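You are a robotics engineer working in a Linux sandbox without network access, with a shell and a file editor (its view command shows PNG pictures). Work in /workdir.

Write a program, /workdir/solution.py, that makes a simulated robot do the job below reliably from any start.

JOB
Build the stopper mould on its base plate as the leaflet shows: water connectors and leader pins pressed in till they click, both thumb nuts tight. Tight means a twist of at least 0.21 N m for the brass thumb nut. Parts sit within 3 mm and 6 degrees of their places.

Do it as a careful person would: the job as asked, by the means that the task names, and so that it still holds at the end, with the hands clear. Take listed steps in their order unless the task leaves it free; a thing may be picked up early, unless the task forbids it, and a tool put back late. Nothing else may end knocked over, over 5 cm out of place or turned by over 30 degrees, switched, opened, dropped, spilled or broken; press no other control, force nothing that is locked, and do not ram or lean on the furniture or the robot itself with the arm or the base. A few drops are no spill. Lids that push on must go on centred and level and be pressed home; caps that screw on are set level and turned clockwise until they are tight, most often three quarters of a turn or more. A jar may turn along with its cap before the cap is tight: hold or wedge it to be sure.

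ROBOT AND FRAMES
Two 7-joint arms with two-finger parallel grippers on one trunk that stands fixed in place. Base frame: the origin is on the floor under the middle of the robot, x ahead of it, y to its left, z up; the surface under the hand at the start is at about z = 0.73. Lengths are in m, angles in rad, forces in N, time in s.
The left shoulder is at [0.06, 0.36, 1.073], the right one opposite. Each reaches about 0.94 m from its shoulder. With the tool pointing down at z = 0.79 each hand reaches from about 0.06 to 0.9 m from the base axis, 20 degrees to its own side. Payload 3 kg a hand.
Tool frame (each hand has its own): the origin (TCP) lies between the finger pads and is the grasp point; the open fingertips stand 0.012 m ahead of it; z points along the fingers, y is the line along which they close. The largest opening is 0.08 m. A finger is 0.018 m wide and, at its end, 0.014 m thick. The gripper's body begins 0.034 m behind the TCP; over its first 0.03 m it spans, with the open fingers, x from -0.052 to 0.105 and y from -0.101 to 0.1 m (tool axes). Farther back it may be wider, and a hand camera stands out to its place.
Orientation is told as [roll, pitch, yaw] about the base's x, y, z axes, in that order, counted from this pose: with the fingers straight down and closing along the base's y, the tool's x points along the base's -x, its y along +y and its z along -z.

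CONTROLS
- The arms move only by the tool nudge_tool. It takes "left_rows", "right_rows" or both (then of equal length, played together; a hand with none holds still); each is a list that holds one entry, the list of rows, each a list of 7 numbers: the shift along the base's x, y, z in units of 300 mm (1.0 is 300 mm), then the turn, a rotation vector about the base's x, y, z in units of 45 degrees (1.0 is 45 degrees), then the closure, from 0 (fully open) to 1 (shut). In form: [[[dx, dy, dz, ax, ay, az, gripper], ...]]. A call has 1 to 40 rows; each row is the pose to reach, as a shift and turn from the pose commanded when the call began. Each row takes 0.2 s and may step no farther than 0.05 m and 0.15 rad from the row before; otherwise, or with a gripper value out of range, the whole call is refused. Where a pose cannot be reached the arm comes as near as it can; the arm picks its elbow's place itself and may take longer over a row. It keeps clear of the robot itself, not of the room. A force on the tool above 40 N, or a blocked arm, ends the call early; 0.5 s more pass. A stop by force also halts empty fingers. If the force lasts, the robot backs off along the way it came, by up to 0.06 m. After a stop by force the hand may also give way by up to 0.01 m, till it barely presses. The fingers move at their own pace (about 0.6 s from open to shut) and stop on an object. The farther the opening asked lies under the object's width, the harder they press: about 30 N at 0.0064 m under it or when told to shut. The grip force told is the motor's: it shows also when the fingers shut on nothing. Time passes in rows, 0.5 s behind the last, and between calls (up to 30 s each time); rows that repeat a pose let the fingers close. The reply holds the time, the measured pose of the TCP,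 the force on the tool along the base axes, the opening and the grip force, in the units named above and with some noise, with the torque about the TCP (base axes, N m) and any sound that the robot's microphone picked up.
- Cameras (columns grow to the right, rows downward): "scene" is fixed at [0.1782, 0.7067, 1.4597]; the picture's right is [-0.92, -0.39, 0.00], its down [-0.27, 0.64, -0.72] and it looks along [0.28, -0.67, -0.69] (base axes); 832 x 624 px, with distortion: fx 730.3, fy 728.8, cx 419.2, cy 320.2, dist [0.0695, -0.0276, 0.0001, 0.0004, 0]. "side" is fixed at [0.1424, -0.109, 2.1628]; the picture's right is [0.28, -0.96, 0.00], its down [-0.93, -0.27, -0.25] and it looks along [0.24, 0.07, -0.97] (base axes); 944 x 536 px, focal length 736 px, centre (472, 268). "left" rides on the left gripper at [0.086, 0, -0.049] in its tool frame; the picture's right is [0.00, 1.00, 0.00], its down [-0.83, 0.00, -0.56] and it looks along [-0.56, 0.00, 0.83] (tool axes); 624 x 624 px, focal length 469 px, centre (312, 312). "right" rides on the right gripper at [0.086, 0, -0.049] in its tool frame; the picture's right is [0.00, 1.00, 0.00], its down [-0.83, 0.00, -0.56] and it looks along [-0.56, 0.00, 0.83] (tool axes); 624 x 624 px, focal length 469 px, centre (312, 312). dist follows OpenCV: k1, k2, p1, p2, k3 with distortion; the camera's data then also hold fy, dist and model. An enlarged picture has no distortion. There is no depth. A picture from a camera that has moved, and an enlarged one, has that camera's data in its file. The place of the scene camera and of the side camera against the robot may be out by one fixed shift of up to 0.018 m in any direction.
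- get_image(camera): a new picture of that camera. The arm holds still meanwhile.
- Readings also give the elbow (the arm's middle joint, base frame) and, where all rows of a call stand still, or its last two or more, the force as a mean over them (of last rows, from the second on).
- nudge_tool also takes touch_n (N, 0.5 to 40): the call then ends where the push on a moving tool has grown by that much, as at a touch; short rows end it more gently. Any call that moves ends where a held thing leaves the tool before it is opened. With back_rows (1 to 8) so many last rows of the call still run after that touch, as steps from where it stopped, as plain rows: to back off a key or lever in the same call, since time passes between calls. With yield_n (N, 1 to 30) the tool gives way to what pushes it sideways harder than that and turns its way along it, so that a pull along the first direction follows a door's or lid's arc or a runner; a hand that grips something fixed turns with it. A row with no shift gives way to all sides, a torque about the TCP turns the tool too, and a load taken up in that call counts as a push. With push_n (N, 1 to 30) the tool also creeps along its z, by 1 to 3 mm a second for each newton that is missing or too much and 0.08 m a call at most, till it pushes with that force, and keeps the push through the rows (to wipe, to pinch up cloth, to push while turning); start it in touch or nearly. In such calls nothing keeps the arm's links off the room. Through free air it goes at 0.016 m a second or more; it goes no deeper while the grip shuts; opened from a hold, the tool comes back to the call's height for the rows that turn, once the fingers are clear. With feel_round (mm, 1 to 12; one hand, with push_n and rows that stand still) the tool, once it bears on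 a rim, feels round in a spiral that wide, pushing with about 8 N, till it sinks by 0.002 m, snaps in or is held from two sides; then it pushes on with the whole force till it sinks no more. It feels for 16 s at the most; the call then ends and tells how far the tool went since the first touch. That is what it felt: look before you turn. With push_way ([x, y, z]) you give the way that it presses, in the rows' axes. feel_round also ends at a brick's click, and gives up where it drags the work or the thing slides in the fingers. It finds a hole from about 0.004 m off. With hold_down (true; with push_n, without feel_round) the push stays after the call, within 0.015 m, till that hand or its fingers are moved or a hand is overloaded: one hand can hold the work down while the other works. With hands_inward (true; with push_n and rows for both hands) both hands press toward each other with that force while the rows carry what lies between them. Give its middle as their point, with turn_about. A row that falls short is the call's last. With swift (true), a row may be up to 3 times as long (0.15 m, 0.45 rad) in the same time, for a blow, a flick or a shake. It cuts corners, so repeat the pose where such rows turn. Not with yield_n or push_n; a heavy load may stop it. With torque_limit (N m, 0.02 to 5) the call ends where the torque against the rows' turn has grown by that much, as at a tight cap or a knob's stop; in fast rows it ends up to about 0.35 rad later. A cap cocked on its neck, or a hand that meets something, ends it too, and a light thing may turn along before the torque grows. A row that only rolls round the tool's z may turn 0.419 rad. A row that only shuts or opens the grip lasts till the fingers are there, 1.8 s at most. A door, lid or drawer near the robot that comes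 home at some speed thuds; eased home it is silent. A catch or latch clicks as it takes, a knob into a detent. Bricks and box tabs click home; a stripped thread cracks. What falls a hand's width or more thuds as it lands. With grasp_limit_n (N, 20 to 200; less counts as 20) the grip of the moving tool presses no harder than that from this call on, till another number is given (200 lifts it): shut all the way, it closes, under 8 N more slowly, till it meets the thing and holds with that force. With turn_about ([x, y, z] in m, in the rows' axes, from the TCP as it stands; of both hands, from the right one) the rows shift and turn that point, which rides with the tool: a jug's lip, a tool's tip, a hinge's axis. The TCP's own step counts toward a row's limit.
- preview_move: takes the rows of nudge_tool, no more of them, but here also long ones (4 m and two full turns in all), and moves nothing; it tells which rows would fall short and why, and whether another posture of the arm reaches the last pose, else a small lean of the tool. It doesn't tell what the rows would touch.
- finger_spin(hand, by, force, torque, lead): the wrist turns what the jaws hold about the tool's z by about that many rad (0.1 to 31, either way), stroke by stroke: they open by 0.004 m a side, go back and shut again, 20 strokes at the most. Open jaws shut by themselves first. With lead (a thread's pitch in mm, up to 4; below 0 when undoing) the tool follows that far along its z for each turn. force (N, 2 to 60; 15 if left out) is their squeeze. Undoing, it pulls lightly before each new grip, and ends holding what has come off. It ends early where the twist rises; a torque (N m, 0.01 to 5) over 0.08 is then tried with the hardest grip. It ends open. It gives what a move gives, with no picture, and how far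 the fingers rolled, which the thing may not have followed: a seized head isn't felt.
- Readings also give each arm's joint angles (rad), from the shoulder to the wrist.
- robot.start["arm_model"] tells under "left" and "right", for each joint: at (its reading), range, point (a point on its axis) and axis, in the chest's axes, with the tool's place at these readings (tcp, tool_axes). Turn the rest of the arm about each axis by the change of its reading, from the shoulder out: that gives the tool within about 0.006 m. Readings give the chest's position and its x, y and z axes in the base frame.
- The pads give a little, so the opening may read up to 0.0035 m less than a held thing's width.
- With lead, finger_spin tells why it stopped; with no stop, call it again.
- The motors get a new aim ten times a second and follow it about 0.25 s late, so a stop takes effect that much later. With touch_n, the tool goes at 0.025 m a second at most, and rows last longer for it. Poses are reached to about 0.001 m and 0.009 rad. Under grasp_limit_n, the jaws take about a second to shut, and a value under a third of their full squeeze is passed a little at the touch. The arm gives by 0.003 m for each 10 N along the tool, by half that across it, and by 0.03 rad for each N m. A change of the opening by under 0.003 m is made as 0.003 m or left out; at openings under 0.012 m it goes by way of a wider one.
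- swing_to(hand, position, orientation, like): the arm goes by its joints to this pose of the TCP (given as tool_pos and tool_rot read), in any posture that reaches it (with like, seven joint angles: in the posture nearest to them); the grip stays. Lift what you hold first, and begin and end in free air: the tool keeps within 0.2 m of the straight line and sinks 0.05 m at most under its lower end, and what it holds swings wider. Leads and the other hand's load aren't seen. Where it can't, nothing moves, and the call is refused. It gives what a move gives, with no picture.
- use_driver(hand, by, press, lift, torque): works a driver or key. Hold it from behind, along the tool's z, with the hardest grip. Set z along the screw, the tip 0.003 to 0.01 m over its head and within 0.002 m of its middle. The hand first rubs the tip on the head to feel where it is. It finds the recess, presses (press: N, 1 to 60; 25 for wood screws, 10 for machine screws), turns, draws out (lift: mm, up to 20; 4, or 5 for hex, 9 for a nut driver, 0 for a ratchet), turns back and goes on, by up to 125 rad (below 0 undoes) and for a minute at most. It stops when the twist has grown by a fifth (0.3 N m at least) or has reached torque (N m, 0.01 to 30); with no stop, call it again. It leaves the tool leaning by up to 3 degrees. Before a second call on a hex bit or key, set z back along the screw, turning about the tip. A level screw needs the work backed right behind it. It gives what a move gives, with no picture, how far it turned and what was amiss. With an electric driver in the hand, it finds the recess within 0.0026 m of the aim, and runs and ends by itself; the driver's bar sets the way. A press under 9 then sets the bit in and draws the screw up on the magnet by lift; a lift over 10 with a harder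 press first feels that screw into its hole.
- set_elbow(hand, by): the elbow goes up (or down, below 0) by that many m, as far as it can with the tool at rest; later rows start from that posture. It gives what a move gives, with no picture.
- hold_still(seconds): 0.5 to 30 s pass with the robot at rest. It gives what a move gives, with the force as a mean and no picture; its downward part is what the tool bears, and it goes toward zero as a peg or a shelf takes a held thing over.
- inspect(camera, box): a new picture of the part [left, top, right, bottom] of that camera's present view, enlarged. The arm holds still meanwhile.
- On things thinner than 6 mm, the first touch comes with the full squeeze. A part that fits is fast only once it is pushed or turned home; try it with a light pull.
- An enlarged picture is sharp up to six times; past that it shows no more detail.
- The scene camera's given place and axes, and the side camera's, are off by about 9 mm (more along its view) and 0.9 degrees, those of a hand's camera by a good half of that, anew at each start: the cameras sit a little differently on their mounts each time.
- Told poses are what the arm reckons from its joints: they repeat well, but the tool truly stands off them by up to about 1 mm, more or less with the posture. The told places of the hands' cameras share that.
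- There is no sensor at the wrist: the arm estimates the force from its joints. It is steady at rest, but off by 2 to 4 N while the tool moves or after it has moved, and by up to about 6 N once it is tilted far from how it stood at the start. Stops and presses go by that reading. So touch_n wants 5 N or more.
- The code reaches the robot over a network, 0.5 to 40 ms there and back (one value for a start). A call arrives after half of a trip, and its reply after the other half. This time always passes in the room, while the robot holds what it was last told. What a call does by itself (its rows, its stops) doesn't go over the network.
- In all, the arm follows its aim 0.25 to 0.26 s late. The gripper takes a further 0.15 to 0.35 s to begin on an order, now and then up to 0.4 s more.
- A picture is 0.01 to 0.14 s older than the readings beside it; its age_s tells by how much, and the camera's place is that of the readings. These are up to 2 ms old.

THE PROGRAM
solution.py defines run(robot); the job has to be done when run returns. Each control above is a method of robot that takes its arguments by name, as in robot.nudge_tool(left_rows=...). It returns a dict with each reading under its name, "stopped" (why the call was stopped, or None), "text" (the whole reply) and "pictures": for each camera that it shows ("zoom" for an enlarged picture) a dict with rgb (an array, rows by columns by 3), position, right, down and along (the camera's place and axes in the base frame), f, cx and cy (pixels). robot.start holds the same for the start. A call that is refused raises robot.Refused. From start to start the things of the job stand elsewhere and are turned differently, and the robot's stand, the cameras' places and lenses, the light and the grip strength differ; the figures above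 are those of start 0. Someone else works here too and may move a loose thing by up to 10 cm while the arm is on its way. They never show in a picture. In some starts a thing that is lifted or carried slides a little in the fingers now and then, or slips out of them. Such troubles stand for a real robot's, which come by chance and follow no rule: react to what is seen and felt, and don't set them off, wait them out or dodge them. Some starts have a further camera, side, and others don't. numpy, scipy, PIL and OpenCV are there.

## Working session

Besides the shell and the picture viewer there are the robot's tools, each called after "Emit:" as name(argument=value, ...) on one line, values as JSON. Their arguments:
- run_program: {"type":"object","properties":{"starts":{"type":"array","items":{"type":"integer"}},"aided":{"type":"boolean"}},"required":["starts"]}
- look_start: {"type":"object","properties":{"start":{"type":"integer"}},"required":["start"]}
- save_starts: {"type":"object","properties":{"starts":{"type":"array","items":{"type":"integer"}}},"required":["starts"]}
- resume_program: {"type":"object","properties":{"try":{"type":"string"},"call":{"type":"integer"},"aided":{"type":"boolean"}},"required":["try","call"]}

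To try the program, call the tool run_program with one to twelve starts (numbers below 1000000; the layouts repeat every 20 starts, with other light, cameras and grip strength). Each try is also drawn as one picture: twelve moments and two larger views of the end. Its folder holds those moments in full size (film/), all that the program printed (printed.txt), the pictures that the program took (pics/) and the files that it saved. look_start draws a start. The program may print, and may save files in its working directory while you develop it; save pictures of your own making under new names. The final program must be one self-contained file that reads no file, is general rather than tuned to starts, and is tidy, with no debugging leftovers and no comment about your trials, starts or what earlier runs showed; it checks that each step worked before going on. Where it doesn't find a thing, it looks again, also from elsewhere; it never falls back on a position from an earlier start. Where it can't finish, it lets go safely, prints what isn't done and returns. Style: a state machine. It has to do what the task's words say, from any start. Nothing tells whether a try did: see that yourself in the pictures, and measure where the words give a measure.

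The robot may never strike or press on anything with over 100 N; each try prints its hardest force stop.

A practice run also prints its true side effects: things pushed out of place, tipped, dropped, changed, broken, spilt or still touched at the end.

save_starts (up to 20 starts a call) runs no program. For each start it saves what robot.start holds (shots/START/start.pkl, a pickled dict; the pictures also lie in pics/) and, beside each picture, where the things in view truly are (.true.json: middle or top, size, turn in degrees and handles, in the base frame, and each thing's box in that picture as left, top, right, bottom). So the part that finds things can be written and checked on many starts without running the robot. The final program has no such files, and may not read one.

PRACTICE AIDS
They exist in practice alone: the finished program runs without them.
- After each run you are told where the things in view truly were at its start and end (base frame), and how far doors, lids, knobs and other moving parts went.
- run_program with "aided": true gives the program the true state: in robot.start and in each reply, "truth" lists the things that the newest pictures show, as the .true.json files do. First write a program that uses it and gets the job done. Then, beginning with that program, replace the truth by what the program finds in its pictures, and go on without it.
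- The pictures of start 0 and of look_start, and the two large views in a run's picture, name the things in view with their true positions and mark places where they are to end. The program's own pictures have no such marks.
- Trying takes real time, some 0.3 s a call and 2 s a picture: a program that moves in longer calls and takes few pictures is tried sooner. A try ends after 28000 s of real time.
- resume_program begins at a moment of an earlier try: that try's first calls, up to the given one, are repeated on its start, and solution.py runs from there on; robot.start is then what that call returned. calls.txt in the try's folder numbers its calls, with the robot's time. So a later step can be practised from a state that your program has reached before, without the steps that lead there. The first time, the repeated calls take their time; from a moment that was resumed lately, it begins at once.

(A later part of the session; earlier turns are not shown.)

```bash
cd /workdir && cat src/c_vision.py src/d_find.py
```

```text
# ---------------------------------------------------------------- vision

LUMA_CHROMA = np.array([[0.3, 0.5, 0.2], [0.7, -0.7, 0.0], [0.4, 0.4, -0.8]], np.float32)
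HUES = {"red": (2, 14), "copper": (20, 13), "brass": (43, 13), "yellow": (50, 12),
        "green": (135, 30), "blue": (216, 24)}
DARKS = {"black": 0.95, "jet": 0.6}


def sample(image, pixels, mode=cv2.INTER_LINEAR):
    pixels = np.atleast_3d(pixels).astype(np.float32)
    return cv2.remap(image, pixels[..., 0], pixels[..., 1], mode)


def structure(image, blur):
    """The structure tensor (xx, xy, yy) of a picture's colour gradient."""
    image = cv2.GaussianBlur(image @ LUMA_CHROMA.T, (0, 0), blur)
    dx, dy = cv2.Scharr(image, -1, 1, 0) / 32, cv2.Scharr(image, -1, 0, 1) / 32
    return np.dstack([(dx * dx).sum(2), (dx * dy).sum(2), (dy * dy).sum(2)])


class View:
    """One picture of a hand's camera. 'screens' are the (shape, pose) that stand in its way."""

    def __init__(self, picture, mount, white, screens=()):
        axes = np.c_[picture["right"], picture["down"], picture["along"]]
        self.told = pose(Rotation.from_matrix(axes).as_matrix(), picture["position"])
        self.camera = self.told @ mount
        self.focal = picture["f"]
        self.centre = np.array([picture["cx"], picture["cy"]]) - 0.5
        self.image = picture["rgb"].astype(np.float32) / white.astype(np.float32)
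        self.size = np.array(self.image.shape[1::-1])
        self.level = np.median(self.image)
        self.tensor = structure(self.image, 0.7)
        self.faint = max(2.5, 3 * np.sqrt(np.median(self.tensor[..., 0] + self.tensor[..., 2])))
        self.screens = list(screens)

    @property
    def eye(self):
        return self.camera[:3, 3]

    def project(self, points):
        local = (points - self.eye) @ self.camera[:3, :3]
        return self.centre + self.focal * local[..., :2] / np.maximum(local[..., 2:], 0.01)

    def on_level(self, pixels, height):
        rays = np.insert((pixels - self.centre) / self.focal, 2, 1, axis=-1) @ self.camera[:3, :3].T
        return self.eye + rays * (height - self.eye[2]) / np.minimum(rays[..., 2:], -0.05)

    def shows(self, points, others=()):
        """Which points lie in the picture with nothing in front of them."""
        pixels = self.project(points)
        shown = np.all((pixels > 5) & (pixels < self.size - 6), axis=1)
        for shape, frame in (*self.screens, *others):
            if shown.any():
                local = inverse(frame)
                shown[shown] = ~shape.hides(carry(local, points[shown]), carry(local, self.eye))
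        return shown

    def edges_of(self, shape, frame, others=()):
        """A shape's edge points in this view, with their pixels and normals."""
        edges = shape.edges(carry(inverse(frame), self.eye))
        points = carry(frame, edges[:, :3])
        shown = self.shows(points, others)
        points, tangents = points[shown], edges[shown, 3:] @ frame[:3, :3].T
        pixels = self.project(points)
        along = unit(self.project(points + 1e-4 * tangents) - pixels)
        return points, pixels, np.c_[along[:, 1], -along[:, 0]]

    def edge_strength(self, pixels, normals, offsets):
        """How clearly (0 to 1) an edge of the right direction shows at offsets along each normal."""
        tensor = sample(self.tensor, pixels[:, None] + normals[:, None] * offsets[:, None], cv2.INTER_CUBIC)
        nx, ny = normals.T[:, :, None]
        across = tensor[..., 0] * nx ** 2 + 2 * tensor[..., 1] * nx * ny + tensor[..., 2] * ny ** 2
        strength = np.sqrt(np.maximum(4 * across - 3 * (tensor[..., 0] + tensor[..., 2]), 0))
        return strength / (strength + self.faint)

    def outline(self, shape, frame, margin):
        """The convex polygon that a shape, grown by a margin, covers in the picture."""
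        return cv2.convexHull(self.project(carry(frame, shape.corners(margin))).astype(np.float32))[:, 0]

    def colour_at(self, colour, pixels):
        return colour_match(colour, sample(self.image, np.clip(pixels, 0, self.size - 1)[None]), self.level)[0]

    def scale(self, point):
        """Pixels for each metre at a point."""
        return self.focal / max((point - self.eye) @ self.camera[:3, 2], 0.02)


class EdgeSearch:
    """The edges that a view shows near a shape's expected ones."""

    def __init__(self, view, shape, frame, reach, others=()):
        self.view = view
        self.points, self.pixels, self.normals = view.edges_of(shape, frame, others)
        self.scale = view.scale(frame[:3, 3])
        self.reach = max(reach * self.scale, 2.0)
        offsets = np.arange(-np.ceil(self.reach) - 1, np.ceil(self.reach) + 1.1, 0.5 if self.reach < 12 else 1)
        if not len(self.points):
            self.peaks = self.places = np.zeros((0, 1))
            return
        strength = view.edge_strength(self.pixels, self.normals, offsets)
        before, at, after = strength[:, :-2], strength[:, 1:-1], strength[:, 2:]
        self.peaks = np.where((at >= before) & (at > after) & (at > 0.35), at, 0)
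        self.places = offsets[1:-1] + (offsets[1] - offsets[0]) * np.clip(
            0.5 * (before - after) / np.minimum(before - 2 * at + after, -1e-6), -1, 1)

    def match(self, expected, width):
        """For each point the offset of the likeliest edge, and its weight."""
        weights = self.peaks ** 2 * np.exp(-0.5 * ((self.places - expected[:, None]) / width) ** 2)
        best = np.arange(len(weights)), weights.argmax(axis=1)
        return self.places[best], weights[best]

    def slopes(self, origin):
        """How each point's offset changes as the shape shifts and turns about an origin."""
        turn = self.view.camera[:3, :3]
        depth = (self.points - self.view.eye) @ turn[:, 2]
        forward = -np.sum((self.pixels - self.view.centre) * self.normals, axis=1)
        by_shift = np.c_[self.normals * self.view.focal, forward] / depth[:, None] @ turn.T
        return np.hstack([by_shift, np.cross(self.points - origin, by_shift)])


def freedoms(shifts=(), turns=()):
    """Ways in which a pose may be off, from (direction, how much) pairs."""
    return np.array([[*np.multiply(*s), 0, 0, 0] for s in shifts] + [[0, 0, 0, *np.multiply(*t)] for t in turns]).T


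def fit(shape, frame, views, ways, reach, others=(), pivot=None):
    """Moves a shape, in the given ways, till its edges lie on those of the views."""
    pivot = frame[:3, 3] if pivot is None else pivot
    amounts = np.zeros(ways.shape[1])

    def moved():
        twist = ways @ amounts
        return pose(rotation(twist[3:]), pivot + twist[:3]) @ shift(*-pivot) @ frame

    for span in (reach, reach / 2, reach / 4):
        searches = [EdgeSearch(view, shape, moved(), span, others) for view in views]
        searches = [(s, s.slopes(pivot) @ ways) for s in searches if len(s.points) > 5]
        start = amounts.copy()
        for narrowing in (0.7, 0.5, 0.35, 0.25, 0.2):
            normal, gradient = np.eye(len(amounts)), -amounts
            for search, slopes in searches:
                expected = slopes @ (amounts - start)
                width = max(search.reach * narrowing, 1.0)
                found, weights = search.match(expected, width)
                weighted = slopes.T * weights / (4 * width ** 2)
                normal = normal + weighted @ slopes
                gradient = gradient + weighted @ (found - expected)
            amounts = amounts + np.linalg.solve(normal, gradient)
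    return moved()


def support(shape, frame, views, tolerance, others=()):
    """The share of a shape's edges that the views bear out, and how many points say so."""
    weights = [np.zeros(0)]
    for view in views:
        search = EdgeSearch(view, shape, frame, 2 * tolerance, others)
        if len(search.points):
            weights.append(search.match(np.zeros(len(search.points)), max(tolerance * search.scale, 0.8))[1])
    weights = np.concatenate(weights)
    return np.minimum(weights / 0.5, 1).sum() / (len(weights) + 5), len(weights)


def colour_match(colour, rgb, level):
    """How well (0 to 1) white-balanced pixels suit a named colour."""
    hue, saturation, value = np.moveaxis(cv2.cvtColor(np.atleast_3d(rgb), cv2.COLOR_RGB2HSV), -1, 0)
    chroma = saturation * value / level
    if colour in DARKS:
        return np.clip(2.5 * (1 - value / level / DARKS[colour]), 0, 1) * (chroma < 0.2)
    if colour == "steel":
        return np.clip((value / level - 0.4) / 0.3, 0, 1) * (saturation < 0.2)
    if colour == "cream":
        return (value > level) * (saturation < 0.4) * 1.0
    middle, spread = HUES[colour]
    off = np.abs((hue - middle + 180) % 360 - 180) / spread
    match = np.clip(2 - 1.3 * off, 0, 1) * np.clip((saturation - 0.15) / 0.15, 0, 1) * np.clip(chroma / 0.15, 0, 1)
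    return np.maximum(match, 0.45 * (value > 225)) if colour in ("brass", "copper") else match


def paint_match(kind, frame, view, others=()):
    """How well the worst of a thing's colours shows where it should, less how its main one shows around it."""
    shares = []
    for colour, low, high in kind.paint:
        points = carry(frame, kind.shape.skin(carry(inverse(frame), view.eye), low * MM, high * MM))
        points = points[view.shows(points, others)]
        if len(points):
            shares.append(view.colour_at(colour, view.project(points)).mean())
    around = view.colour_at(kind.paint[0][0], trace(view.outline(kind.shape, frame, 6 * MM), 3)).mean()
    return min(shares, default=0.0) - around * (kind.paint[0][0] != "steel")


def find_ports(view, height):
    """The base plate's pose from its blue and red rings, or None."""
    rings = []
    for colour in ("blue", "red"):
        mask = colour_match(colour, cv2.GaussianBlur(view.image, (0, 0), 0.8), view.level) > 0.4
        found = []
        for contour in cv2.findContours(mask.astype(np.uint8), cv2.RETR_EXTERNAL, cv2.CHAIN_APPROX_NONE)[0]:
            points = view.on_level(contour[:, 0].astype(float), height)
            radii = np.linalg.norm(points - points.mean(axis=0), axis=1)
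            if 10 * MM < radii.mean() < 16 * MM and radii.std() < 1.5 * MM:
                found.append(points.mean(axis=0))
        rings.append(found)
    blue_port, red_port = Assembly.PORTS
    for blue, red in itertools.product(*rings):
        if abs(np.linalg.norm(blue - red) - np.linalg.norm(blue_port - red_port)) < 6 * MM:
            turn = rotation(Z * np.arctan2(*(blue - red)[1::-1]))
            return pose(turn, (blue + red) / 2) @ shift(*-(blue_port + red_port) / 2)
    return None


def calibrate(views, base):
    """Finds the base plate's pose and how each camera sits on its mount.

    'views' holds for each hand its pictures of the plate. Returns the pose and the mounts."""
    shape = Assembly()
    spread = np.array([0.02, 0.02, 0.01, 0.05] + [0.005, 0.005, 0.005, 0.01, 0.01, 0.01] * len(views))

    def apply(values):
        mounts = {}
        for side, six in zip(views, values[4:].reshape(-1, 6)):
            mounts[side] = pose(rotation(six[3:]), six[:3])
            for view in views[side]:
                view.camera = view.told @ mounts[side]
        return shift(*values[:3]) @ base @ spin(Z, values[3]), mounts

    def misfit(values):
        frame = apply(values)[0]
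        return np.concatenate([weights * np.sum((view.project(carry(frame, points)) - pixels) * normals, axis=1)
                               for view, points, pixels, normals, weights in marks] + [values / spread])

    marks = []
    for view in itertools.chain(*views.values()):
        rough = find_ports(view, base[2, 3])
        rough = base if rough is None or gap(rough, base)[0] > 0.04 else rough
        anyhow = freedoms([(axis, 0.01) for axis in (X, Y, Z)], [(axis, 0.03) for axis in (X, Y, Z)])
        frame = fit(shape, fit(shape, rough, [view], anyhow, 8 * MM), [view], anyhow, 3 * MM)
        if support(shape, frame, [view], 0.5 * MM)[0] > 0.45:
            search = EdgeSearch(view, shape, frame, MM)
            offsets, weights = search.match(np.zeros(len(search.points)), 1.0)
            marks.append((view, carry(inverse(frame), search.points),
                          search.pixels + search.normals * offsets[:, None], search.normals, weights / 8))
    if any(sum(mark[0] in own for mark in marks) < 4 for own in views.values()):
        return None
    return apply(least_squares(misfit, np.zeros(len(spread)), x_scale=spread).x)



# ---------------------------------------------------------------- finding things

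FAINT, PLAUSIBLE, SURE, CLEAR = 0.2, 0.4, 0.6, 0.75


class Overview:
    """Several views of the bench, laid together as if seen from straight above."""

    STEP = 1.5 * MM

    def __init__(self, views, level):
        eyes = np.array([view.eye[:2] for view in views])
        self.views, self.level, self.low = views, level, eyes.min(axis=0) - [0.15, 0.22]
        self.size = tuple(np.ceil((eyes.max(axis=0) + [0.3, 0.22] - self.low) / self.STEP).astype(int))
        cells = np.dstack(np.meshgrid(*map(np.arange, self.size))) * self.STEP + self.low
        points = np.insert(cells, 2, level, axis=-1)
        self.sheets = []
        for view in views:
            seen = view.shows(points[::4, ::4].reshape(-1, 3)).reshape(points[::4, ::4].shape[:2])
            seen = cv2.erode(cv2.resize(seen.astype(np.float32), self.size), np.ones((5, 5)))
            image = sample(cv2.GaussianBlur(view.image, (0, 0), 0.8), view.project(points))
            xx, xy, yy = np.moveaxis(structure(image, 0.6), -1, 0)
            strength = np.sqrt(xx + yy) + 1e-3
            edges = np.dstack([xx - yy, 2 * xy]) / (strength * (strength + 3 * view.faint))[..., None]
            self.sheets.append((view, np.dstack([edges * seen[..., None], seen]), image))

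    def layer(self, height, colour):
        """Edge directions and one colour's presence at a height above the bench."""
        total = np.zeros((*self.size[::-1], 4), np.float32)
        for view, edges, image in self.sheets:
            ratio = 1 - height / (view.eye[2] - self.level)
            warp = np.c_[np.eye(2) * ratio, (view.eye[:2] - self.low) / self.STEP * (1 - ratio)]
            paint = colour_match(colour, image, view.level) * edges[..., 2]
            total += cv2.warpAffine(np.dstack([edges, paint]).astype(np.float32), warp, self.size)
        return total[..., [0, 1, 3]] / np.maximum(total[..., 2:3], 1)

    def cover(self, things, margin):
        """The cells that these things cover."""
        mask = np.zeros(self.size[::-1], np.uint8)
        for thing in things:
            cv2.fillConvexPoly(mask, np.rint((thing.footprint(margin) - self.low) / self.STEP).astype(np.int32), 1)
        return mask > 0

    def floors(self, known):
        """The heights at which a thing may rest, each with its free cells: the bench's, then the plates' and racks'."""
        tops = np.array([thing.top - self.level for thing in known])
        flat = np.array([isinstance(thing.kind.shape, Block) for thing in known])
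        found = [(0.0, ~self.cover(known, 2 * MM))]
        for height in np.unique(np.round(tops[flat], 3)):
            free = (self.cover(itertools.compress(known, flat & (np.abs(tops - height) < MM)), 8 * MM)
                    & ~self.cover(itertools.compress(known, tops > height + 3 * MM), 0))
            found += [(height, free)] if free.any() else []
        return found

    def guesses(self, kind, attitude, floor, free):
        """The poses at which a resting thing's outline and colour suit the free cells, as (merit, pose)."""
        shape = kind.shape
        rest = shift(z=floor) @ shape.attitudes()[attitude]
        above = carry(inverse(rest), Z * 5.0)
        edges = shape.edges(above)
        points, tangents = carry(rest, edges[:, :3]), edges[:, 3:] @ rest[:3, :3].T
        upper = points[:, 2] > carry(rest, Z * shape.half)[2] - MM
        points, tangents = points[upper], tangents[upper]
        colour, low, high = kind.paint[0]
        skin = carry(rest, shape.skin(above, low * MM, high * MM))
        around = np.insert(trace(Thing(kind, rest).footprint(5 * MM), 2 * MM), 2, 0, axis=1)
        radius = np.linalg.norm(around, axis=1).max()
        reach = int(radius / self.STEP) + 3
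        left, top, width, height = cv2.boundingRect(free.astype(np.uint8))
        layer = cv2.copyMakeBorder(self.layer(np.median(points[:, 2]), colour), *[reach] * 4, cv2.BORDER_CONSTANT)
        layer = layer[top:top + height + 2 * reach, left:left + width + 2 * reach]
        if isinstance(shape, Block):
            yaws = np.linspace(0, np.pi, int(np.pi * radius / (4 * MM)), endpoint=False)
        else:
            layer[..., 2] -= long_patches(layer[..., 2], int(1.3 * reach))
            yaws = np.linspace(0, 2 * np.pi, int(radius / MM), endpoint=False) if attitude == "lying" else [0.0]
        best, best_yaw = np.full((height, width), -1.0), np.zeros((height, width))
        for yaw in yaws:
            template = np.zeros((2 * reach + 1, 2 * reach + 1, 3), np.float32)
            doubled = 2 * (np.arctan2(tangents[:, 1], tangents[:, 0]) + yaw)
            directions = -np.c_[np.cos(doubled), np.sin(doubled), 0 * doubled] * (1 - tangents[:, 2:] ** 2)
            for marks, values in ((points, directions), (skin, 0.5 * Z), (around, -0.6 * Z)):
                cells = np.rint(carry(spin(Z, yaw), marks) / self.STEP).astype(int) + reach
                np.add.at(template, (cells[:, 1], cells[:, 0]), values / max(len(marks), 1))
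            merit = cv2.matchTemplate(layer, cv2.GaussianBlur(template, (0, 0), 0.7), cv2.TM_CCORR)
            best_yaw[merit > best] = yaw
            best = np.maximum(best, merit)
        best[~free[top:top + height, left:left + width]] = -1
        peaks = np.argwhere((best == cv2.dilate(best, np.ones((9, 9)))) & (best > 0.12))
        return [(best[row, column], shift(*self.low + self.STEP * np.array([left + column, top + row]), self.level)
                 @ spin(Z, best_yaw[row, column]) @ rest) for row, column in sorted(peaks, key=lambda at: -best[*at])[:16]]

    def leads(self, kind, known, upset):
        """Where a thing of this kind may be. An upset one may rest any way up, and on other things."""
        ways = itertools.product(kind.shape.attitudes() if upset else [kind.rests], self.floors(known)[:None if upset else 1])
        guesses = [guess for attitude, (floor, free) in ways for guess in self.guesses(kind, attitude, floor, free)]
        solids = [(thing.kind.shape, thing.frame) for thing in known]
        found = []
        for _, frame in sorted(guesses, key=lambda guess: -guess[0])[:40]:
            lead = Thing(kind, frame)
            found.append(settle(lead, self.views, others=solids_near(solids, lead.middle) if upset else ()))
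            if not upset and len({tuple(each.middle.round(2)) for each in found if each.score > CLEAR}) > kind.count + 1:
                break
        return [lead for lead in found if lead.score > FAINT]


def solids_near(solids, point):
    """Those of some (shape, pose) that may hide a point from a camera above it."""
    return [(shape, frame) for shape, frame in solids
            if np.linalg.norm(carry(frame, Z * shape.half) - point) < np.linalg.norm(shape.half) + 0.08]


def long_patches(image, reach):
    """The part of an image's brightness that belongs to patches at least twice this long."""
    opened = []
    for angle in np.arange(8) * np.pi / 8:
        end = np.rint(reach * np.array([np.cos(angle), np.sin(angle)])).astype(int)
        kernel = cv2.line(np.zeros((2 * reach + 1,) * 2, np.uint8), reach - end, reach + end, 1)
        opened.append(cv2.morphologyEx(image, cv2.MORPH_OPEN, kernel))
    return np.max(opened, axis=0)


def nearest_views(views, point):
    return sorted((view for view in views if view.shows(point[None])[0]),
                  key=lambda view: np.linalg.norm(view.eye - point))[:4]


def graded(kind, frame, views, others=()):
    """A thing, scored by how well its edges and its colours show. Each view may be a little off,
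    and a glare may hide the colours in some."""
    shares, counts, paints = [], [], []
    for view in views:
        own = fit(kind.shape, frame, [view], freedoms([(X, 0.5 * MM), (Y, 0.5 * MM)]), 1.5 * MM, others)
        share, count = support(kind.shape, own, [view], 0.6 * MM, others)
        shares, counts = shares + [share], counts + [count]
        paints.append(paint_match(kind, own, view, others) if count else 0)
    if not any(counts):
        return Thing(kind, frame)
    paint = (np.average(paints, weights=counts) + max(paints)) / 2
    return Thing(kind, frame, np.average(shares, weights=counts) * np.clip(0.2 + 2 * paint, 0, 1))


def by_score(thing):
    return thing.score


def settle(thing, views, reach=5 * MM, others=()):
    """Shifts and turns a resting thing to suit the views, and scores it. One that lies is tried both ways round."""
    shape, views = thing.kind.shape, nearest_views(views, thing.middle)
    ways = freedoms([(X, reach), (Y, reach)], [(Z, 0.15 if thing.has_heading else 0)])
    starts = [thing] + [thing.turned(rotation(Z * np.pi))] * int(thing.lies and not shape.reversible)
    return max((graded(thing.kind, fit(shape, start.frame, views, ways, reach, others, thing.middle), views, others)
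                for start in starts), key=by_score)


def settle_around(thing, views, others):
    """The same for a thing that may have moved or rolled a little."""
    found = settle(thing, views, 4 * MM, others)
    for angle in np.arange(6) * np.pi / 3:
        if found.score < CLEAR:
            start = Thing(thing.kind, shift(6 * MM * np.cos(angle), 6 * MM * np.sin(angle)) @ thing.frame)
            found = max(found, settle(start, views, 4 * MM, others), key=lambda option: option.score + 0.03 * (option is found))
    return found


def locate(leads, views, others):
    """The thing that close views show at some leads, which may also lean on something."""
    resting = max((settle_around(lead, views, others) for lead in leads), key=by_score)
    if resting.score > CLEAR or len(views) < 2:
        return resting
    kind, shape = resting.kind, resting.kind.shape
    tilt = 9 * MM / shape.half.max()
    ways = freedoms([(axis, 3 * MM) for axis in (X, Y, Z)], [(axis, tilt / 2) for axis in (X, Y, Z)])
    starts = [Thing(kind, shift(z=rise * MM) @ lead.turned(rotation(np.array(turn) * tilt) @ rotation(Z * half)).frame)
              for lead in leads for half in (0, np.pi)[:1 + lead.lies] for rise in (-7, 0, 7, 14)
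              for turn in itertools.product((-1, 0, 1), (-1, 0, 1), (-1, 0, 1) if lead.has_heading else (0,))]
    starts.sort(key=lambda start: -support(shape, start.frame, views, 2 * MM)[0])
    frames = [fit(shape, start.frame, views, ways, 6 * MM, others, start.middle) for start in starts[:24]]
    frame = max(frames, key=lambda option: support(shape, option, views, 0.6 * MM, others)[0])
    leaning = graded(kind, fit(shape, frame, views, ways, 2 * MM, others, Thing(kind, frame).middle), views, others)
    return leaning if leaning.score > resting.score + 0.1 else resting


def find_in_fingers(shape, frame, tool, views):
    """The pose of a held part, which may have slid or swung between the pads, and its score."""
    x, y, z = tool[:3, :3].T
    ways = freedoms([(x, 1.5 * MM), (y, MM), (z, 1.5 * MM)], [(x, 0.01), (y, 0.02), (z, 0.01)])

    def merit(option, tolerance=0.4 * MM):
        distance, angle = gap(option, frame)
        return support(shape, option, views, tolerance)[0] - 6 * distance - 0.15 * angle

    slides = itertools.product(np.arange(-9, 10, 3) * MM, np.arange(-6, 13, 3) * MM, np.arange(-32, 33, 4) * DEG)
    starts = [tool @ shift(dx, 0, dz) @ spin(Y, swing) @ inverse(tool) @ frame for dx, dz, swing in slides]
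    starts = [frame, *sorted(starts, key=lambda option: -merit(option, 1.2 * MM))[:16]]
    near, *far = (fit(shape, start, views, ways, 3 * MM, pivot=tool[:3, 3]) for start in starts)
    far = max(far, key=merit)
    found = far if merit(far) > merit(near) + 0.1 else near
    return found, support(shape, found, views, 0.4 * MM)[0]


def relief(view, partner, level, solids):
    """Points on whatever else stands about, from two pictures taken a little apart."""
    def detail(source):
        grey = cv2.pyrDown(source.image.mean(axis=2))
        return grey - cv2.GaussianBlur(grey, (0, 0), 3)

    def lens(source):
        return np.array([[source.focal, 0, source.centre[0]], [0, source.focal, source.centre[1]], [0, 0, 2]]) / 2

    def window(image):
        return cv2.blur(image, (7, 7))

    first, second = detail(view), detail(partner)
    between = inverse(partner.camera) @ view.camera
    step = 2 / (view.focal * np.linalg.norm(between[:3, 3]))
    nearness = np.arange(0.7, 7.5, step)
    energy = window(first * first)
    likeness = []
    for value in nearness:
        warp = lens(partner) @ (between[:3, :3] + value * np.outer(between[:3, 3], Z)) @ np.linalg.inv(lens(view))
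        warped = cv2.warpPerspective(second, warp, first.shape[::-1], flags=cv2.WARP_INVERSE_MAP | cv2.INTER_LINEAR)
        likeness.append(2 * window(first * warped) / (energy + window(warped * warped) + 2))
    likeness = np.array(likeness)
    best = likeness[1:-1].argmax(axis=0) + 1
    before, at, after = np.take_along_axis(likeness, best + np.array([-1, 0, 1])[:, None, None], 0)
    rival = np.where(np.abs(np.arange(len(nearness))[:, None, None] - best) > 2, likeness, -1).max(axis=0)
    fine = np.clip(0.5 * (before - after) / np.minimum(before - 2 * at + after, -1e-6), -0.5, 0.5)
    pixels = 2 * np.dstack(np.meshgrid(*map(np.arange, first.shape[::-1])))
    rays = np.insert((pixels - view.centre) / view.focal, 2, 1, axis=-1)
    points = carry(view.camera, rays / (nearness[best] + fine * step)[..., None])
    smooth = np.abs(best - cv2.medianBlur(best.astype(np.uint8), 9)) <= 1
    sure = ((at > 0.75) & (at > rival + 0.12) & smooth & (points[..., 2] > level + 14 * MM)).astype(np.uint8)
    for shape, frame in (*view.screens, *solids):
        cv2.fillConvexPoly(sure, np.rint(view.outline(shape, frame, 12 * MM) / 2).astype(np.int32), 0)
    _, patches, facts, _ = cv2.connectedComponentsWithStats(cv2.morphologyEx(sure, cv2.MORPH_OPEN, np.ones((3, 3))))
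    return points[(patches > 0) & (facts[patches, cv2.CC_STAT_AREA] > 300)]
```

```bash
cd /workdir && cat src/e_hand.py src/f_plan.py
```

```text
# ---------------------------------------------------------------- hands

CAMERA = pose(rotation(Y * -34.26 * DEG) @ rotation(Z * 90 * DEG), (0.0859, 0, -0.0485))
WIDEST = 0.08
FINGERTIP = 12 * MM
FINGER = Block((23, 27, 47))
BODY_BOXES = np.array([[(-21, -102, -50), (21, 102, -34)], [(-32, -103, -115), (32, 103, -44)],
                       [(-53, -18, -115), (-27, 18, -47)], [(75, -14, -90), (114, 14, -49)],
                       [(32, -14, -115), (85, 14, -72)], [(-60, -60, -300), (60, 60, -108)]]) * MM
FINGER_BOXES = np.array([[(-9, 0, 5), (9, 15, 12)], [(-9.5, 0, -5), (9.5, 18, 5)],
                         [(-10, 0, -18), (10, 22, -5)], [(-11, 0, -34), (11, 27, -18)]]) * MM


class Trouble(Exception):
    """A step did not go as it should."""


def hand_boxes(opening):
    """The hand as boxes in the tool's frame, each given by two opposite corners."""
    finger = FINGER_BOXES + Y * opening / 2
    return np.vstack([BODY_BOXES, finger, finger * [1, -1, 1]])


def lowest_corners(tool, opening):
    """The heights of the lowest corner of the hand's body, and of its fingers."""
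    heights = tool[2, 3] + (hand_boxes(opening) * tool[2, :3]).min(axis=1).sum(axis=1)
    return np.array([heights[:len(BODY_BOXES)].min(), heights[len(BODY_BOXES):].min()])


def raised(frame, height):
    return shift(z=max(height - frame[2, 3], 0)) @ frame


def camera_at(place, yaw, lean):
    """The tool's pose that brings its camera to a place."""
    tool = tool_down((0, 0, 0), yaw, lean)
    return shift(*place - (tool @ CAMERA)[:3, 3]) @ tool


def looking_at(target, distance, yaw, lean):
    """The tool's pose whose camera faces a target from a distance."""
    return camera_at(target - distance * (tool_down((0, 0, 0), yaw, lean) @ CAMERA)[:3, 2], yaw, lean)


class Hand:
    """One arm with its gripper and camera. 'aim' is the pose last commanded, 'tool' the measured one."""

    def __init__(self, robot, side):
        self.robot, self.side = robot, side
        self.sign = 1 if side == "left" else -1
        self.arm = Kinematics(robot.start["arm_model"][side], np.array(robot.start["chest position"]))
        self.home = tool_down((0.40, 0.62 * self.sign, 1.1))
        self.mount, self.white = pose(), None
        self.note(robot.start)
        self.aim, self.opening = self.tool, WIDEST

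    def note(self, reply):
        def reading(name):
            return np.array(reply[f"{self.side}_{name}"])

        self.reply = reply
        self.tool = pose(Rotation.from_euler("xyz", reading("tool_rot")).as_matrix(), reading("tool_pos")) @ DOWNWARD
        self.joints, self.force, self.width = reading("joint angles"), reading("force"), float(reading("grip_width"))

    def arrive(self, reply, goal):
        """Takes in the reply to a move and tells whether it got there."""
        self.note(reply)
        distance, angle = gap(self.tool, goal)
        self.aim = self.tool if reply["stopped"] else goal
        return not reply["stopped"] and distance < 4 * MM and angle < 0.06

    def glide(self, goal, stride=0.04, pause=0, **options):
        """Moves straight to a pose, by rows of a given length."""
        distance, angle = gap(goal, self.aim)
        count = int(min(np.ceil(max(distance / stride, angle / 0.12, 1)), 40 - pause))
        move = np.r_[(goal[:3, 3] - self.aim[:3, 3]) / 0.3,
                     rotation_vector(goal[:3, :3] @ self.aim[:3, :3].T) / (np.pi / 4)]
        rows = [[*(move * min(row / count, 1)).tolist(), float(1 - self.opening / WIDEST)]
                for row in range(1, count + pause + 1)]
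        return self.arrive(self.robot.nudge_tool(**{f"{self.side}_rows": [rows]}, **options), goal)

    def move(self, goal, **options):
        """Moves through free air, where the tool stands just as it is commanded."""
        for _ in range(2):
            if self.glide(goal, **options):
                return
            self.aim = self.tool
            if self.reply["stopped"]:
                break
        raise Trouble(f"the {self.side} hand was held up ({self.reply['stopped'] or 'out of reach'})")

    def ease(self):
        """Takes the load off the tool by commanding it to where it is."""
        if gap(self.aim, self.tool)[0] > MM:
            self.glide(self.tool, stride=5 * MM)

    def back_off(self, way):
        """Draws away from a contact."""
        self.ease()
        self.glide(shift(*way) @ self.aim, stride=0.01)
        self.aim = self.tool

    def grip(self, opening):
        self.opening = min(opening, WIDEST)
        self.glide(self.aim, pause=1)

    def withdraw(self):
        """Eases the fingers off whatever they touch and draws them back."""
        if gap(self.aim, self.home)[0] > 0.01:
            self.grip(max(self.opening, self.width + 0.008))
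            self.back_off(-0.07 * self.tool[:3, 2])

    def twirl(self, angle, torque, pitch):
        """Screws on what lies between the fingers, and returns how far they rolled."""
        self.note(self.robot.finger_spin(hand=self.side, by=float(angle), force=15, torque=torque, lead=pitch / MM))
        self.aim, self.opening = self.tool, self.width
        return self.reply["fingers rolled"]

    def swing(self, goal, posture=None):
        """Goes to a pose by the joints, through free air."""
        posture = self.arm.solve(goal) if posture is None else self.arm.follow(goal, posture)
        if posture is None:
            raise Trouble(f"the {self.side} arm has no posture for a pose")
        orientation = Rotation.from_matrix((goal @ DOWNWARD)[:3, :3]).as_euler("xyz")
        try:
            reply = self.robot.swing_to(hand=self.side, position=goal[:3, 3].tolist(),
                                        orientation=orientation.tolist(), like=posture.tolist())
        except self.robot.Refused as refusal:
            raise Trouble(f"the {self.side} arm could not swing ({refusal})") from refusal
        if not self.arrive(reply, goal):
            self.aim = self.tool
            raise Trouble(f"the {self.side} arm's swing was cut short ({reply['stopped']})")

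    def picture(self, target=None, radius=None):
        """A picture as it comes, enlarged around a target if one is given."""
        if target is None:
            return self.robot.get_image(camera=self.side)["pictures"][self.side]
        local = carry(inverse(self.tool @ CAMERA @ self.mount), target)
        half = np.clip(469 * radius / local[2], 60, 311)
        middle = np.clip(312 + 469 * local[:2] / local[2], half, 624 - half)
        box = np.r_[middle - half, middle + half].astype(int).tolist()
        return self.robot.inspect(camera=self.side, box=box)["pictures"]["zoom"]

    def look(self, target=None, radius=None):
        picture = self.picture(target, radius)
        if self.white is None:
            pixels = picture["rgb"][:450].reshape(-1, 3) + 1.0
            self.white = np.median(pixels / pixels.mean(axis=1, keepdims=True), axis=0)
        fingers = [(FINGER, self.tool @ shift(0, side * (self.width / 2 + FINGER.half[1] + MM), -34 * MM))
                   for side in (1, -1)]
        return View(picture, self.mount, self.white, fingers)


# ---------------------------------------------------------------- planning

LEANS = np.array([0, 15, -15, 30, -30, 45]) * DEG
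FINGER_ROOM = 4 * MM
CRUISE = 0.2


@dataclass(eq=False)
class Hold:
    """A way to hold a part: the tool's pose in the part's frame, the width between the pads,
    and the slack that each open finger leaves."""

    tool: np.ndarray
    width: float
    cost: float = 0.0
    slack: float = FINGER_ROOM

    @property
    def opening(self):
        return min(self.width + 2 * self.slack, WIDEST)


@dataclass(eq=False)
class Stance:
    """A hand at a part: its hold, where the part then is, and the arm's posture."""

    hand: Hand
    hold: Hold
    frame: np.ndarray
    posture: np.ndarray
    cost: float

    @property
    def tool(self):
        return self.frame @ self.hold.tool


def holds(thing, for_handover=False):
    """The ways to take a resting thing from above, cheapest first. Those for a handover leave its top free;
    others may take a lying thing askew or by its ends."""
    shape, frame, grip = thing.kind.shape, thing.straightened().frame, thing.kind.grip * MM
    surface = shape.surface()
    heights = carry(frame, surface)[:, 2]
    if thing.lies:
        centre = carry(frame, Z * (shape.height - grip - FINGERTIP if for_handover else shape.height / 2))
        depth = min(FINGERTIP, centre[2] - heights.min() - 1.5 * MM)
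        yaw, leans = heading(frame, 2), LEANS
        ways = [(0, x, -x / 6) for x in (0, -4, -8, -12, -17)] if for_handover else [
            (turn + skew, x, abs(x) / 5 + abs(skew) / 10 + (turn % 180 != 0))
            for turn in (0, 90, 180, 270) for skew in range(-30, 31, 10)
            for x in ((0, 3, -3, 6, -6) if turn % 180 else (0, 6, -6, 12, -12, 19, -19))]
    else:
        centre, depth = np.r_[thing.middle[:2], heights.max() - grip / 2], grip / 2
        yaw, leans = heading(frame), LEANS[:-1]
        ways = [(0, 0, 0)] if isinstance(shape, Turned) else [
            (turn, x, abs(x) / 12) for turn, half in zip((0, 90), shape.half) for x in (0, 12, -12, 25, -25, 40, -40)
            if abs(x) * MM < 0.65 * half]
    found = []
    for (turn, x, cost), lean in itertools.product(ways, leans):
        rise = 9 * MM * abs(np.sin(lean)) - depth * (1 - np.cos(lean))
        tool = (inverse(frame) @ shift(*centre) @ spin(Z, yaw + turn * DEG)
                @ tool_down((x * MM, 0, rise), 0, lean) @ shift(z=depth - FINGERTIP))
        between = carry(inverse(tool), surface)
        between = between[between[:, 2] < FINGERTIP]
        inner, outer = (between[np.abs(between[:, 0]) < reach * MM, 1] for reach in (7, 11))
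        if len(inner) and np.ptp(outer) - np.ptp(inner) < 3 * MM and np.ptp(outer) < WIDEST - 2 * FINGER_ROOM:
            tool = tool @ shift(y=(outer.max() + outer.min()) / 2)
            cost += np.arccos(min(-(thing.frame @ tool)[2, 2], 1)) / (12 * DEG)
            found += [Hold(tool, np.ptp(outer), cost), Hold(tool, np.ptp(outer), cost + 3, FINGER_ROOM / 2)]
    return sorted(found, key=lambda hold: hold.cost)


def twins(kind, frame):
    """The poses in which a resting part would look the same."""
    thing = Thing(kind, frame)
    if thing.lies:
        return [frame, thing.turned(rotation(Z * np.pi)).frame] if kind.shape.reversible else [frame]
    count = 2 if isinstance(kind.shape, Block) else 18
    return [frame @ spin(Z, 2 * np.pi * i / count) for i in range(count)]


def room(tool, opening, cloud):
    """How far the hand's body and its fingers keep from a cloud of points."""
    boxes = hand_boxes(opening).astype(np.float32)
    local = carry(inverse(tool), cloud).astype(np.float32)
    local = local[np.all((local > [-0.08, -0.12, -0.3]) & (local < [0.13, 0.12, 0.03]), axis=1)]
    beyond = np.maximum(np.abs(local[:, None] - boxes.mean(axis=1)) - np.ptp(boxes, axis=1) / 2, 0)
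    distances = np.sqrt(np.einsum("pbk,pbk->pb", beyond, beyond).min(axis=0, initial=1))
    return distances[:len(BODY_BOXES)].min(), distances[len(BODY_BOXES):].min()


def meeting_turn(kind, giving, taking):
    """The turn about a part's axis that gives a second hand's hold most room beside the first, or None."""
    giver = np.vstack([Block((high - low) / MM).surface() + (low + high) / 2 - Z * abs(high - low) / 2
                       for low, high in np.sort(hand_boxes(giving.width), axis=1)])
    giver = carry(giving.tool, giver)
    turns = [spin(Z, angle * DEG) for angle in range(0, 360, 180 if isinstance(kind.shape, Block) else 90)]
    rooms = np.array([room(turn @ taking.tool, taking.opening, giver) for turn in turns])
    merits = np.where((rooms > [6 * MM, MM]).all(axis=1), rooms[:, 0], 0)
    return turns[merits.argmax()] if merits.any() else None


class Site:
    """What is known of the bench: the assembly, the loose things and the clutter."""

    def __init__(self, base):
        self.base = base
        self.level = base[2, 3] - BASE_PLATE.shape.height
        self.slab = Thing(BASE_PLATE, base @ Assembly.SLAB[1])
        self.built, self.things, self.leads = [], [], []
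        self.clutter = np.zeros((0, 3))
        self.setbacks = []
        self.area = None

    @property
    def assembly(self):
        return Assembly([(step.kind.shape, step.place) for step in self.built])

    def solids(self, without=None):
        """Everything whose shape is known, as (shape, pose)."""
        return ([(shape, self.base @ frame) for shape, frame in self.assembly.members]
                + [(thing.kind.shape, thing.frame) for thing in self.things if thing is not without])

    @property
    def known(self):
        """Everything whose place is known, as things."""
        posts = [Thing(Kind("post", shape), self.base @ frame) for shape, frame in Assembly.POSTS]
        return [self.slab, *posts, *(Thing(step.kind, self.base @ step.place) for step in self.built), *self.things]

    def lacks(self, kind):
        """How many things of a kind are not accounted for."""
        return kind.count - sum(each.kind is kind for each in (*self.built, *self.things))

    def wants(self, thing):
        """Whether a thing is one of the missing ones, and not a known one seen as something else."""
        return self.lacks(thing.kind) > 0 and not any(
            other.encloses(thing.middle, 2 * MM) or other.kind is thing.kind and thing.encloses(other.middle, 2 * MM)
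            for other in self.known)

    def admit(self, thing):
        if self.wants(thing):
            self.things.append(thing)
            self.clutter = self.clutter[~thing.encloses(self.clutter, 16 * MM)]

    def update(self, views, upset):
        """Takes in wide views. What they no longer bear out, and where missing things may be, become leads."""
        self.leads = []
        for thing in [thing for thing in self.things if thing.kind in PARTS]:
            others = solids_near(self.solids(thing), thing.middle)
            corners = carry(thing.frame, thing.kind.shape.corners(0))
            clear = nearest_views([view for view in views if view.shows(corners, others).mean() > 0.7], thing.middle)
            if clear and graded(thing.kind, thing.frame, clear, others).score < PLAUSIBLE:
                self.things.remove(thing)
                self.leads.append(Thing(thing.kind, thing.frame, PLAUSIBLE))
        overview = Overview(views, self.level)
        kinds = [kind for kind in (*PARTS, PIN_RACK, LONG_RACK) if self.lacks(kind)]
        blocks = [lead for kind in kinds if isinstance(kind.shape, Block)
                  for lead in overview.leads(kind, self.known, upset and kind in PARTS)]
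        for lead in sorted(blocks, key=by_score, reverse=True):
            if lead.score > (SURE if not upset or lead.kind not in PARTS else 1):
                self.admit(lead)
        for rack, pocket in itertools.product([thing for thing in self.things if thing.kind is PIN_RACK], PIN_POCKETS):
            pin = settle(Thing(EJECTOR_PIN, rack.frame @ pocket), views, 2 * MM, [(rack.kind.shape, rack.frame)])
            if pin.score > PLAUSIBLE:
                self.admit(pin)
        self.leads += blocks + [lead for kind in kinds if isinstance(kind.shape, Turned) and self.lacks(kind)
                                for lead in overview.leads(kind, self.known, upset)]

    def next_leads(self):
        """Takes the likeliest lead off the list, with the others at that spot."""
        self.leads = sorted((lead for lead in self.leads if self.wants(lead)), key=by_score, reverse=True)
        same = [lead for lead in self.leads if lead.kind is self.leads[0].kind
                and np.linalg.norm((lead.middle - self.leads[0].middle)[:2]) < 0.02]
        self.leads = [lead for lead in self.leads if lead not in same]
        return same[:3]

    def base_in(self, view, step, frame):
        """The base plate's pose as one view has it; the step's part at its pose is in the way."""
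        ways = freedoms([(X, MM), (Y, MM), (Z, 0.5 * MM)], [(Z, 0.003)])
        return fit(self.assembly, self.base, [view], ways, 2 * MM, [(step.kind.shape, frame)],
                   carry(self.base, step.place[:3, 3]))

    def seating(self, step, view):
        """The step's part as a view shows it on its guides, and its height above its place."""
        shape = step.kind.shape
        base = self.base_in(view, step, self.base @ step.place)
        others = [(member, base @ frame) for member, frame in self.assembly.members]
        seat = base @ step.place

        def merit(frame):
            return support(shape, frame, [view], 0.5 * MM, others)[0] - 0.05 * (frame[2, 3] - seat[2, 3] > 2 * MM)

        ways = freedoms([(X, 0.3 * MM), (Y, 0.3 * MM), (Z, MM)], [(X, 0.02), (Y, 0.02), (Z, 0.01)])
        found = max((fit(shape, seat @ shift(z=rise * MM), [view], ways, 2 * MM, others)
                     for rise in range(0, int(step.mouth - step.z) + 3, 3)), key=merit)
        dev_view("check", view, [(shape, found)], f"score {merit(found):.2f} shift {(found[:3, 3] - seat[:3, 3]) * 1e3} tilt {gap(found, seat)[1] / DEG:.1f} base {(seat - self.base @ step.place)[:3, 3] * 1e3}", others)  # DEV
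        return Thing(step.kind, self.base @ inverse(base) @ found, merit(found)), found[2, 3] - seat[2, 3]

    def add_clutter(self, points):
        """Takes in points seen on other things, with the columns under them."""
        cell = 8 * MM
        columns = [points[points[:, 2] > self.level + drop] - Z * drop for drop in np.arange(0, 0.1, cell)]
        self.clutter = np.unique(np.rint(np.vstack([self.clutter, *columns]) / cell), axis=0) * cell

    def cloud(self, without=None):
        return np.vstack([self.clutter] + [carry(frame, shape.surface()) for shape, frame in self.solids(without)])

    def cruise(self, start, end, hang=0.0):
        """The height at which the tool passes over everything between two poses."""
        cloud = self.cloud()
        a, way = start[:2, 3], end[:2, 3] - start[:2, 3]
        along = np.clip((cloud[:, :2] - a) @ way / (way @ way + 1e-9), 0, 1)
        near = np.linalg.norm(cloud[:, :2] - a - along[:, None] * way, axis=1) < 0.16
        return max(cloud[near, 2].max(initial=0) + 0.05 + hang, self.level + CRUISE)

    def free_spots(self, thing, avoid=None):
        """Roomy places among the parts for a thing, the best first, and if asked well away from another."""
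        spots = np.array(list(itertools.product(*map(np.arange, self.area.min(axis=0), self.area.max(axis=0), (0.015, 0.015)))))
        inside = np.array([cv2.pointPolygonTest(self.area, spot, True) for spot in spots])
        space = np.minimum(cKDTree(self.cloud(thing)[:, :2]).query(spots)[0], inside + 0.01) - thing.kind.shape.half.max()
        if avoid is not None:
            space = np.minimum(space, np.linalg.norm(spots - avoid.middle[:2], axis=1) - 0.15)
        merit = np.minimum(space, 0.05) - 0.06 * np.linalg.norm(spots - thing.middle[:2], axis=1)
        chosen = []
        for i in np.argsort(-merit):
            if space[i] > 0 and len(chosen) < 6 and all(np.linalg.norm(spots[i] - s) > 0.05 for s in chosen):
                chosen.append(spots[i])
        return chosen


class Planner:
    """Chooses hands, holds and postures that keep clear of everything on the site."""

    def __init__(self, site, hands):
        self.site, self.hands = site, hands

    def stances(self, kind, hold, frame, cloud, rises=(0.0,)):
        """For each hand the best stance at a part, if need be some way above its pose."""
        cloud = cloud[np.linalg.norm(cloud[:, :2] - frame[:2, 3], axis=1) < 0.24]
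        best = {}
        for twin in twins(kind, frame):
            for rise in rises:
                tool = shift(z=rise) @ twin @ hold.tool
                body, fingers = room(tool, hold.opening, cloud)
                if np.all(np.minimum((body, fingers), lowest_corners(tool, hold.opening) - self.site.level) > (3 * MM, 0.5 * MM)):
                    break
            else:
                continue
            cost = rise / (10 * MM) + 2 * max(1 - body / (15 * MM), 0) + 3 * max(1 - fingers / (5 * MM), 0)
            for hand in self.hands:
                if hand in best and best[hand].cost <= cost:
                    continue
                posture = hand.arm.solve(tool)
                if posture is None or hand.arm.follow(raised(tool, self.site.level + CRUISE + 0.04), posture) is None:
                    continue
                total = cost + 2 * hand.arm.strain(posture) + 4 * sum(
                    side == hand.side and np.less(gap(tool, failed), (0.02, 0.25)).all()
                    for side, failed in self.site.setbacks)
                if hand not in best or total < best[hand].cost:
                    best[hand] = Stance(hand, hold, shift(z=rise) @ twin, posture, total)
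        return best

    def placings(self, step, hold, cloud):
        """The stances that bring a part to its place, or so far onto its guides that it slides down them."""
        rises = np.arange(0, step.mouth - step.z - 6 if step.finish == "lay" else 0, 2) * MM
        return self.stances(step.kind, hold, self.site.base @ step.place, cloud, rises if len(rises) else (0.0,))

    def direct(self, thing, step, cloud):
        """The stances for taking an upright part and placing it with the same hand."""
        best, lowest = None, np.inf
        for hold in holds(thing):
            if hold.cost + 1.5 > lowest:
                break
            takings = self.stances(thing.kind, hold, thing.frame, cloud)
            placings = self.placings(step, hold, cloud) if takings else {}
            for hand in takings.keys() & placings.keys():
                cost = hold.cost + takings[hand].cost + placings[hand].cost
                if cost < lowest:
                    best, lowest = (takings[hand], placings[hand]), cost
        return best, lowest

    def via_handover(self, thing, step, cloud):
        """The stances for taking a part with one hand and placing it with the other."""
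        best, lowest, placings = None, np.inf, {}
        upright = [hold for hold in holds(Thing(thing.kind, pose())) if hold.tool[2, 2] < -0.999]
        for hold in holds(thing, True):
            if hold.cost + 1.5 > lowest:
                break
            for taking in self.stances(thing.kind, hold, thing.frame, cloud).values():
                other = next((other for other in upright if meeting_turn(thing.kind, hold, other) is not None), None)
                if other is not None and other not in placings:
                    placings[other] = self.placings(step, other, cloud)
                for placing in placings.get(other, {}).values():
                    cost = 1 + hold.cost + other.cost + taking.cost + placing.cost
                    if placing.hand is not taking.hand and cost < lowest:
                        best, lowest = (taking, placing), cost
        return best, lowest

    def meeting(self, giver, giving, taker, taking):
        """The pose of a part at which two hands hold it with ease; their tools are given in its frame."""
        apart = unit(giving[:3, 2] - taking[:3, 2])
        options = []
        for roll in np.arange(12) * np.pi / 6:
            frame = (shift(0.45, 0, self.site.level + 0.28) @ spin(Y, roll)
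                     @ pose(align(apart, -giver.sign * Y)) @ shift(*-giving[:3, 3]))
            tools = frame @ giving, frame @ taking
            postures = [hand.arm.solve(tool) if tool[2, 2] < 0.1 else None for hand, tool in zip((giver, taker), tools)]
            if all(posture is not None for posture in postures):
                options.append((giver.arm.strain(postures[0]) + taker.arm.strain(postures[1]), frame))
        if not options:
            raise Trouble("the hands cannot meet")
        return min(options, key=lambda option: option[0])[1]

    def plan(self, thing, step, without=None):
        """The stances for taking and for placing a thing, or None, and their cost."""
        cloud = self.site.cloud(without or thing)
        return self.direct(thing, step, cloud) if thing.stands else self.via_handover(thing, step, cloud)

    def resting(self, thing, hold, hand, avoid=None):
        """The stance that sets a held thing down on a free spot where it is easy to take again."""
        cloud, best, lowest = self.site.cloud(thing), None, np.inf
        step = next(step for step in STEPS[len(self.site.built):] if step.kind is thing.kind)
        straight = thing.straightened().frame
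        foot = np.r_[thing.middle[:2], carry(straight, thing.kind.shape.corners(0))[:, 2].min()]
        for spot in self.site.free_spots(thing, avoid):
            for yaw in np.arange(8 if thing.lies else 4 if thing.has_heading else 1) * np.pi / 4:
                frame = shift(*spot, self.site.level) @ spin(Z, yaw) @ shift(*-foot) @ straight
                stance = self.stances(thing.kind, hold, frame, cloud).get(hand)
                if stance is not None and stance.cost < lowest:
                    cost = stance.cost + self.plan(Thing(thing.kind, frame), step, thing)[1]
                    if cost < lowest:
                        best, lowest = stance, cost
            if best is not None:
                break
        return best

    def takings(self, thing, cloud):
        """A few of the best stances for taking a thing anyhow."""
        found = []
        for hold in holds(thing):
            if len(found) >= 3 and hold.cost + 1 > found[2].cost + found[2].hold.cost:
                break
            found += self.stances(thing.kind, hold, thing.frame, cloud).values()
            found.sort(key=lambda stance: stance.cost + stance.hold.cost)
        return found[:3]

    def aside(self, thing, avoid=None):
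        """The stances for moving a thing to a better spot, or None."""
        for taking in self.takings(thing, self.site.cloud(thing)):
            placing = self.resting(thing, taking.hold, taking.hand, avoid)
            if placing is not None:
                return taking, placing
        return None

    def clearing(self, things):
        """What to move first so that one of these things can be put in: itself, or a part in its way.

        Returns that thing and its stances, or None."""
        for thing in things:
            stances = self.aside(thing)
            if stances is not None:
                return thing, stances
        pairs = [(np.linalg.norm(carry(other.frame, other.kind.shape.surface()) - thing.middle, axis=1).min(), thing, other)
                 for thing in things for other in self.site.things
                 if other is not thing and other.kind in PARTS and other.kind is not EJECTOR_PIN]
        for distance, thing, other in sorted(pairs, key=lambda pair: pair[0]):
            stances = self.aside(other, thing) if distance < 0.12 else None
            if stances is not None:
                return other, stances
        return None
```

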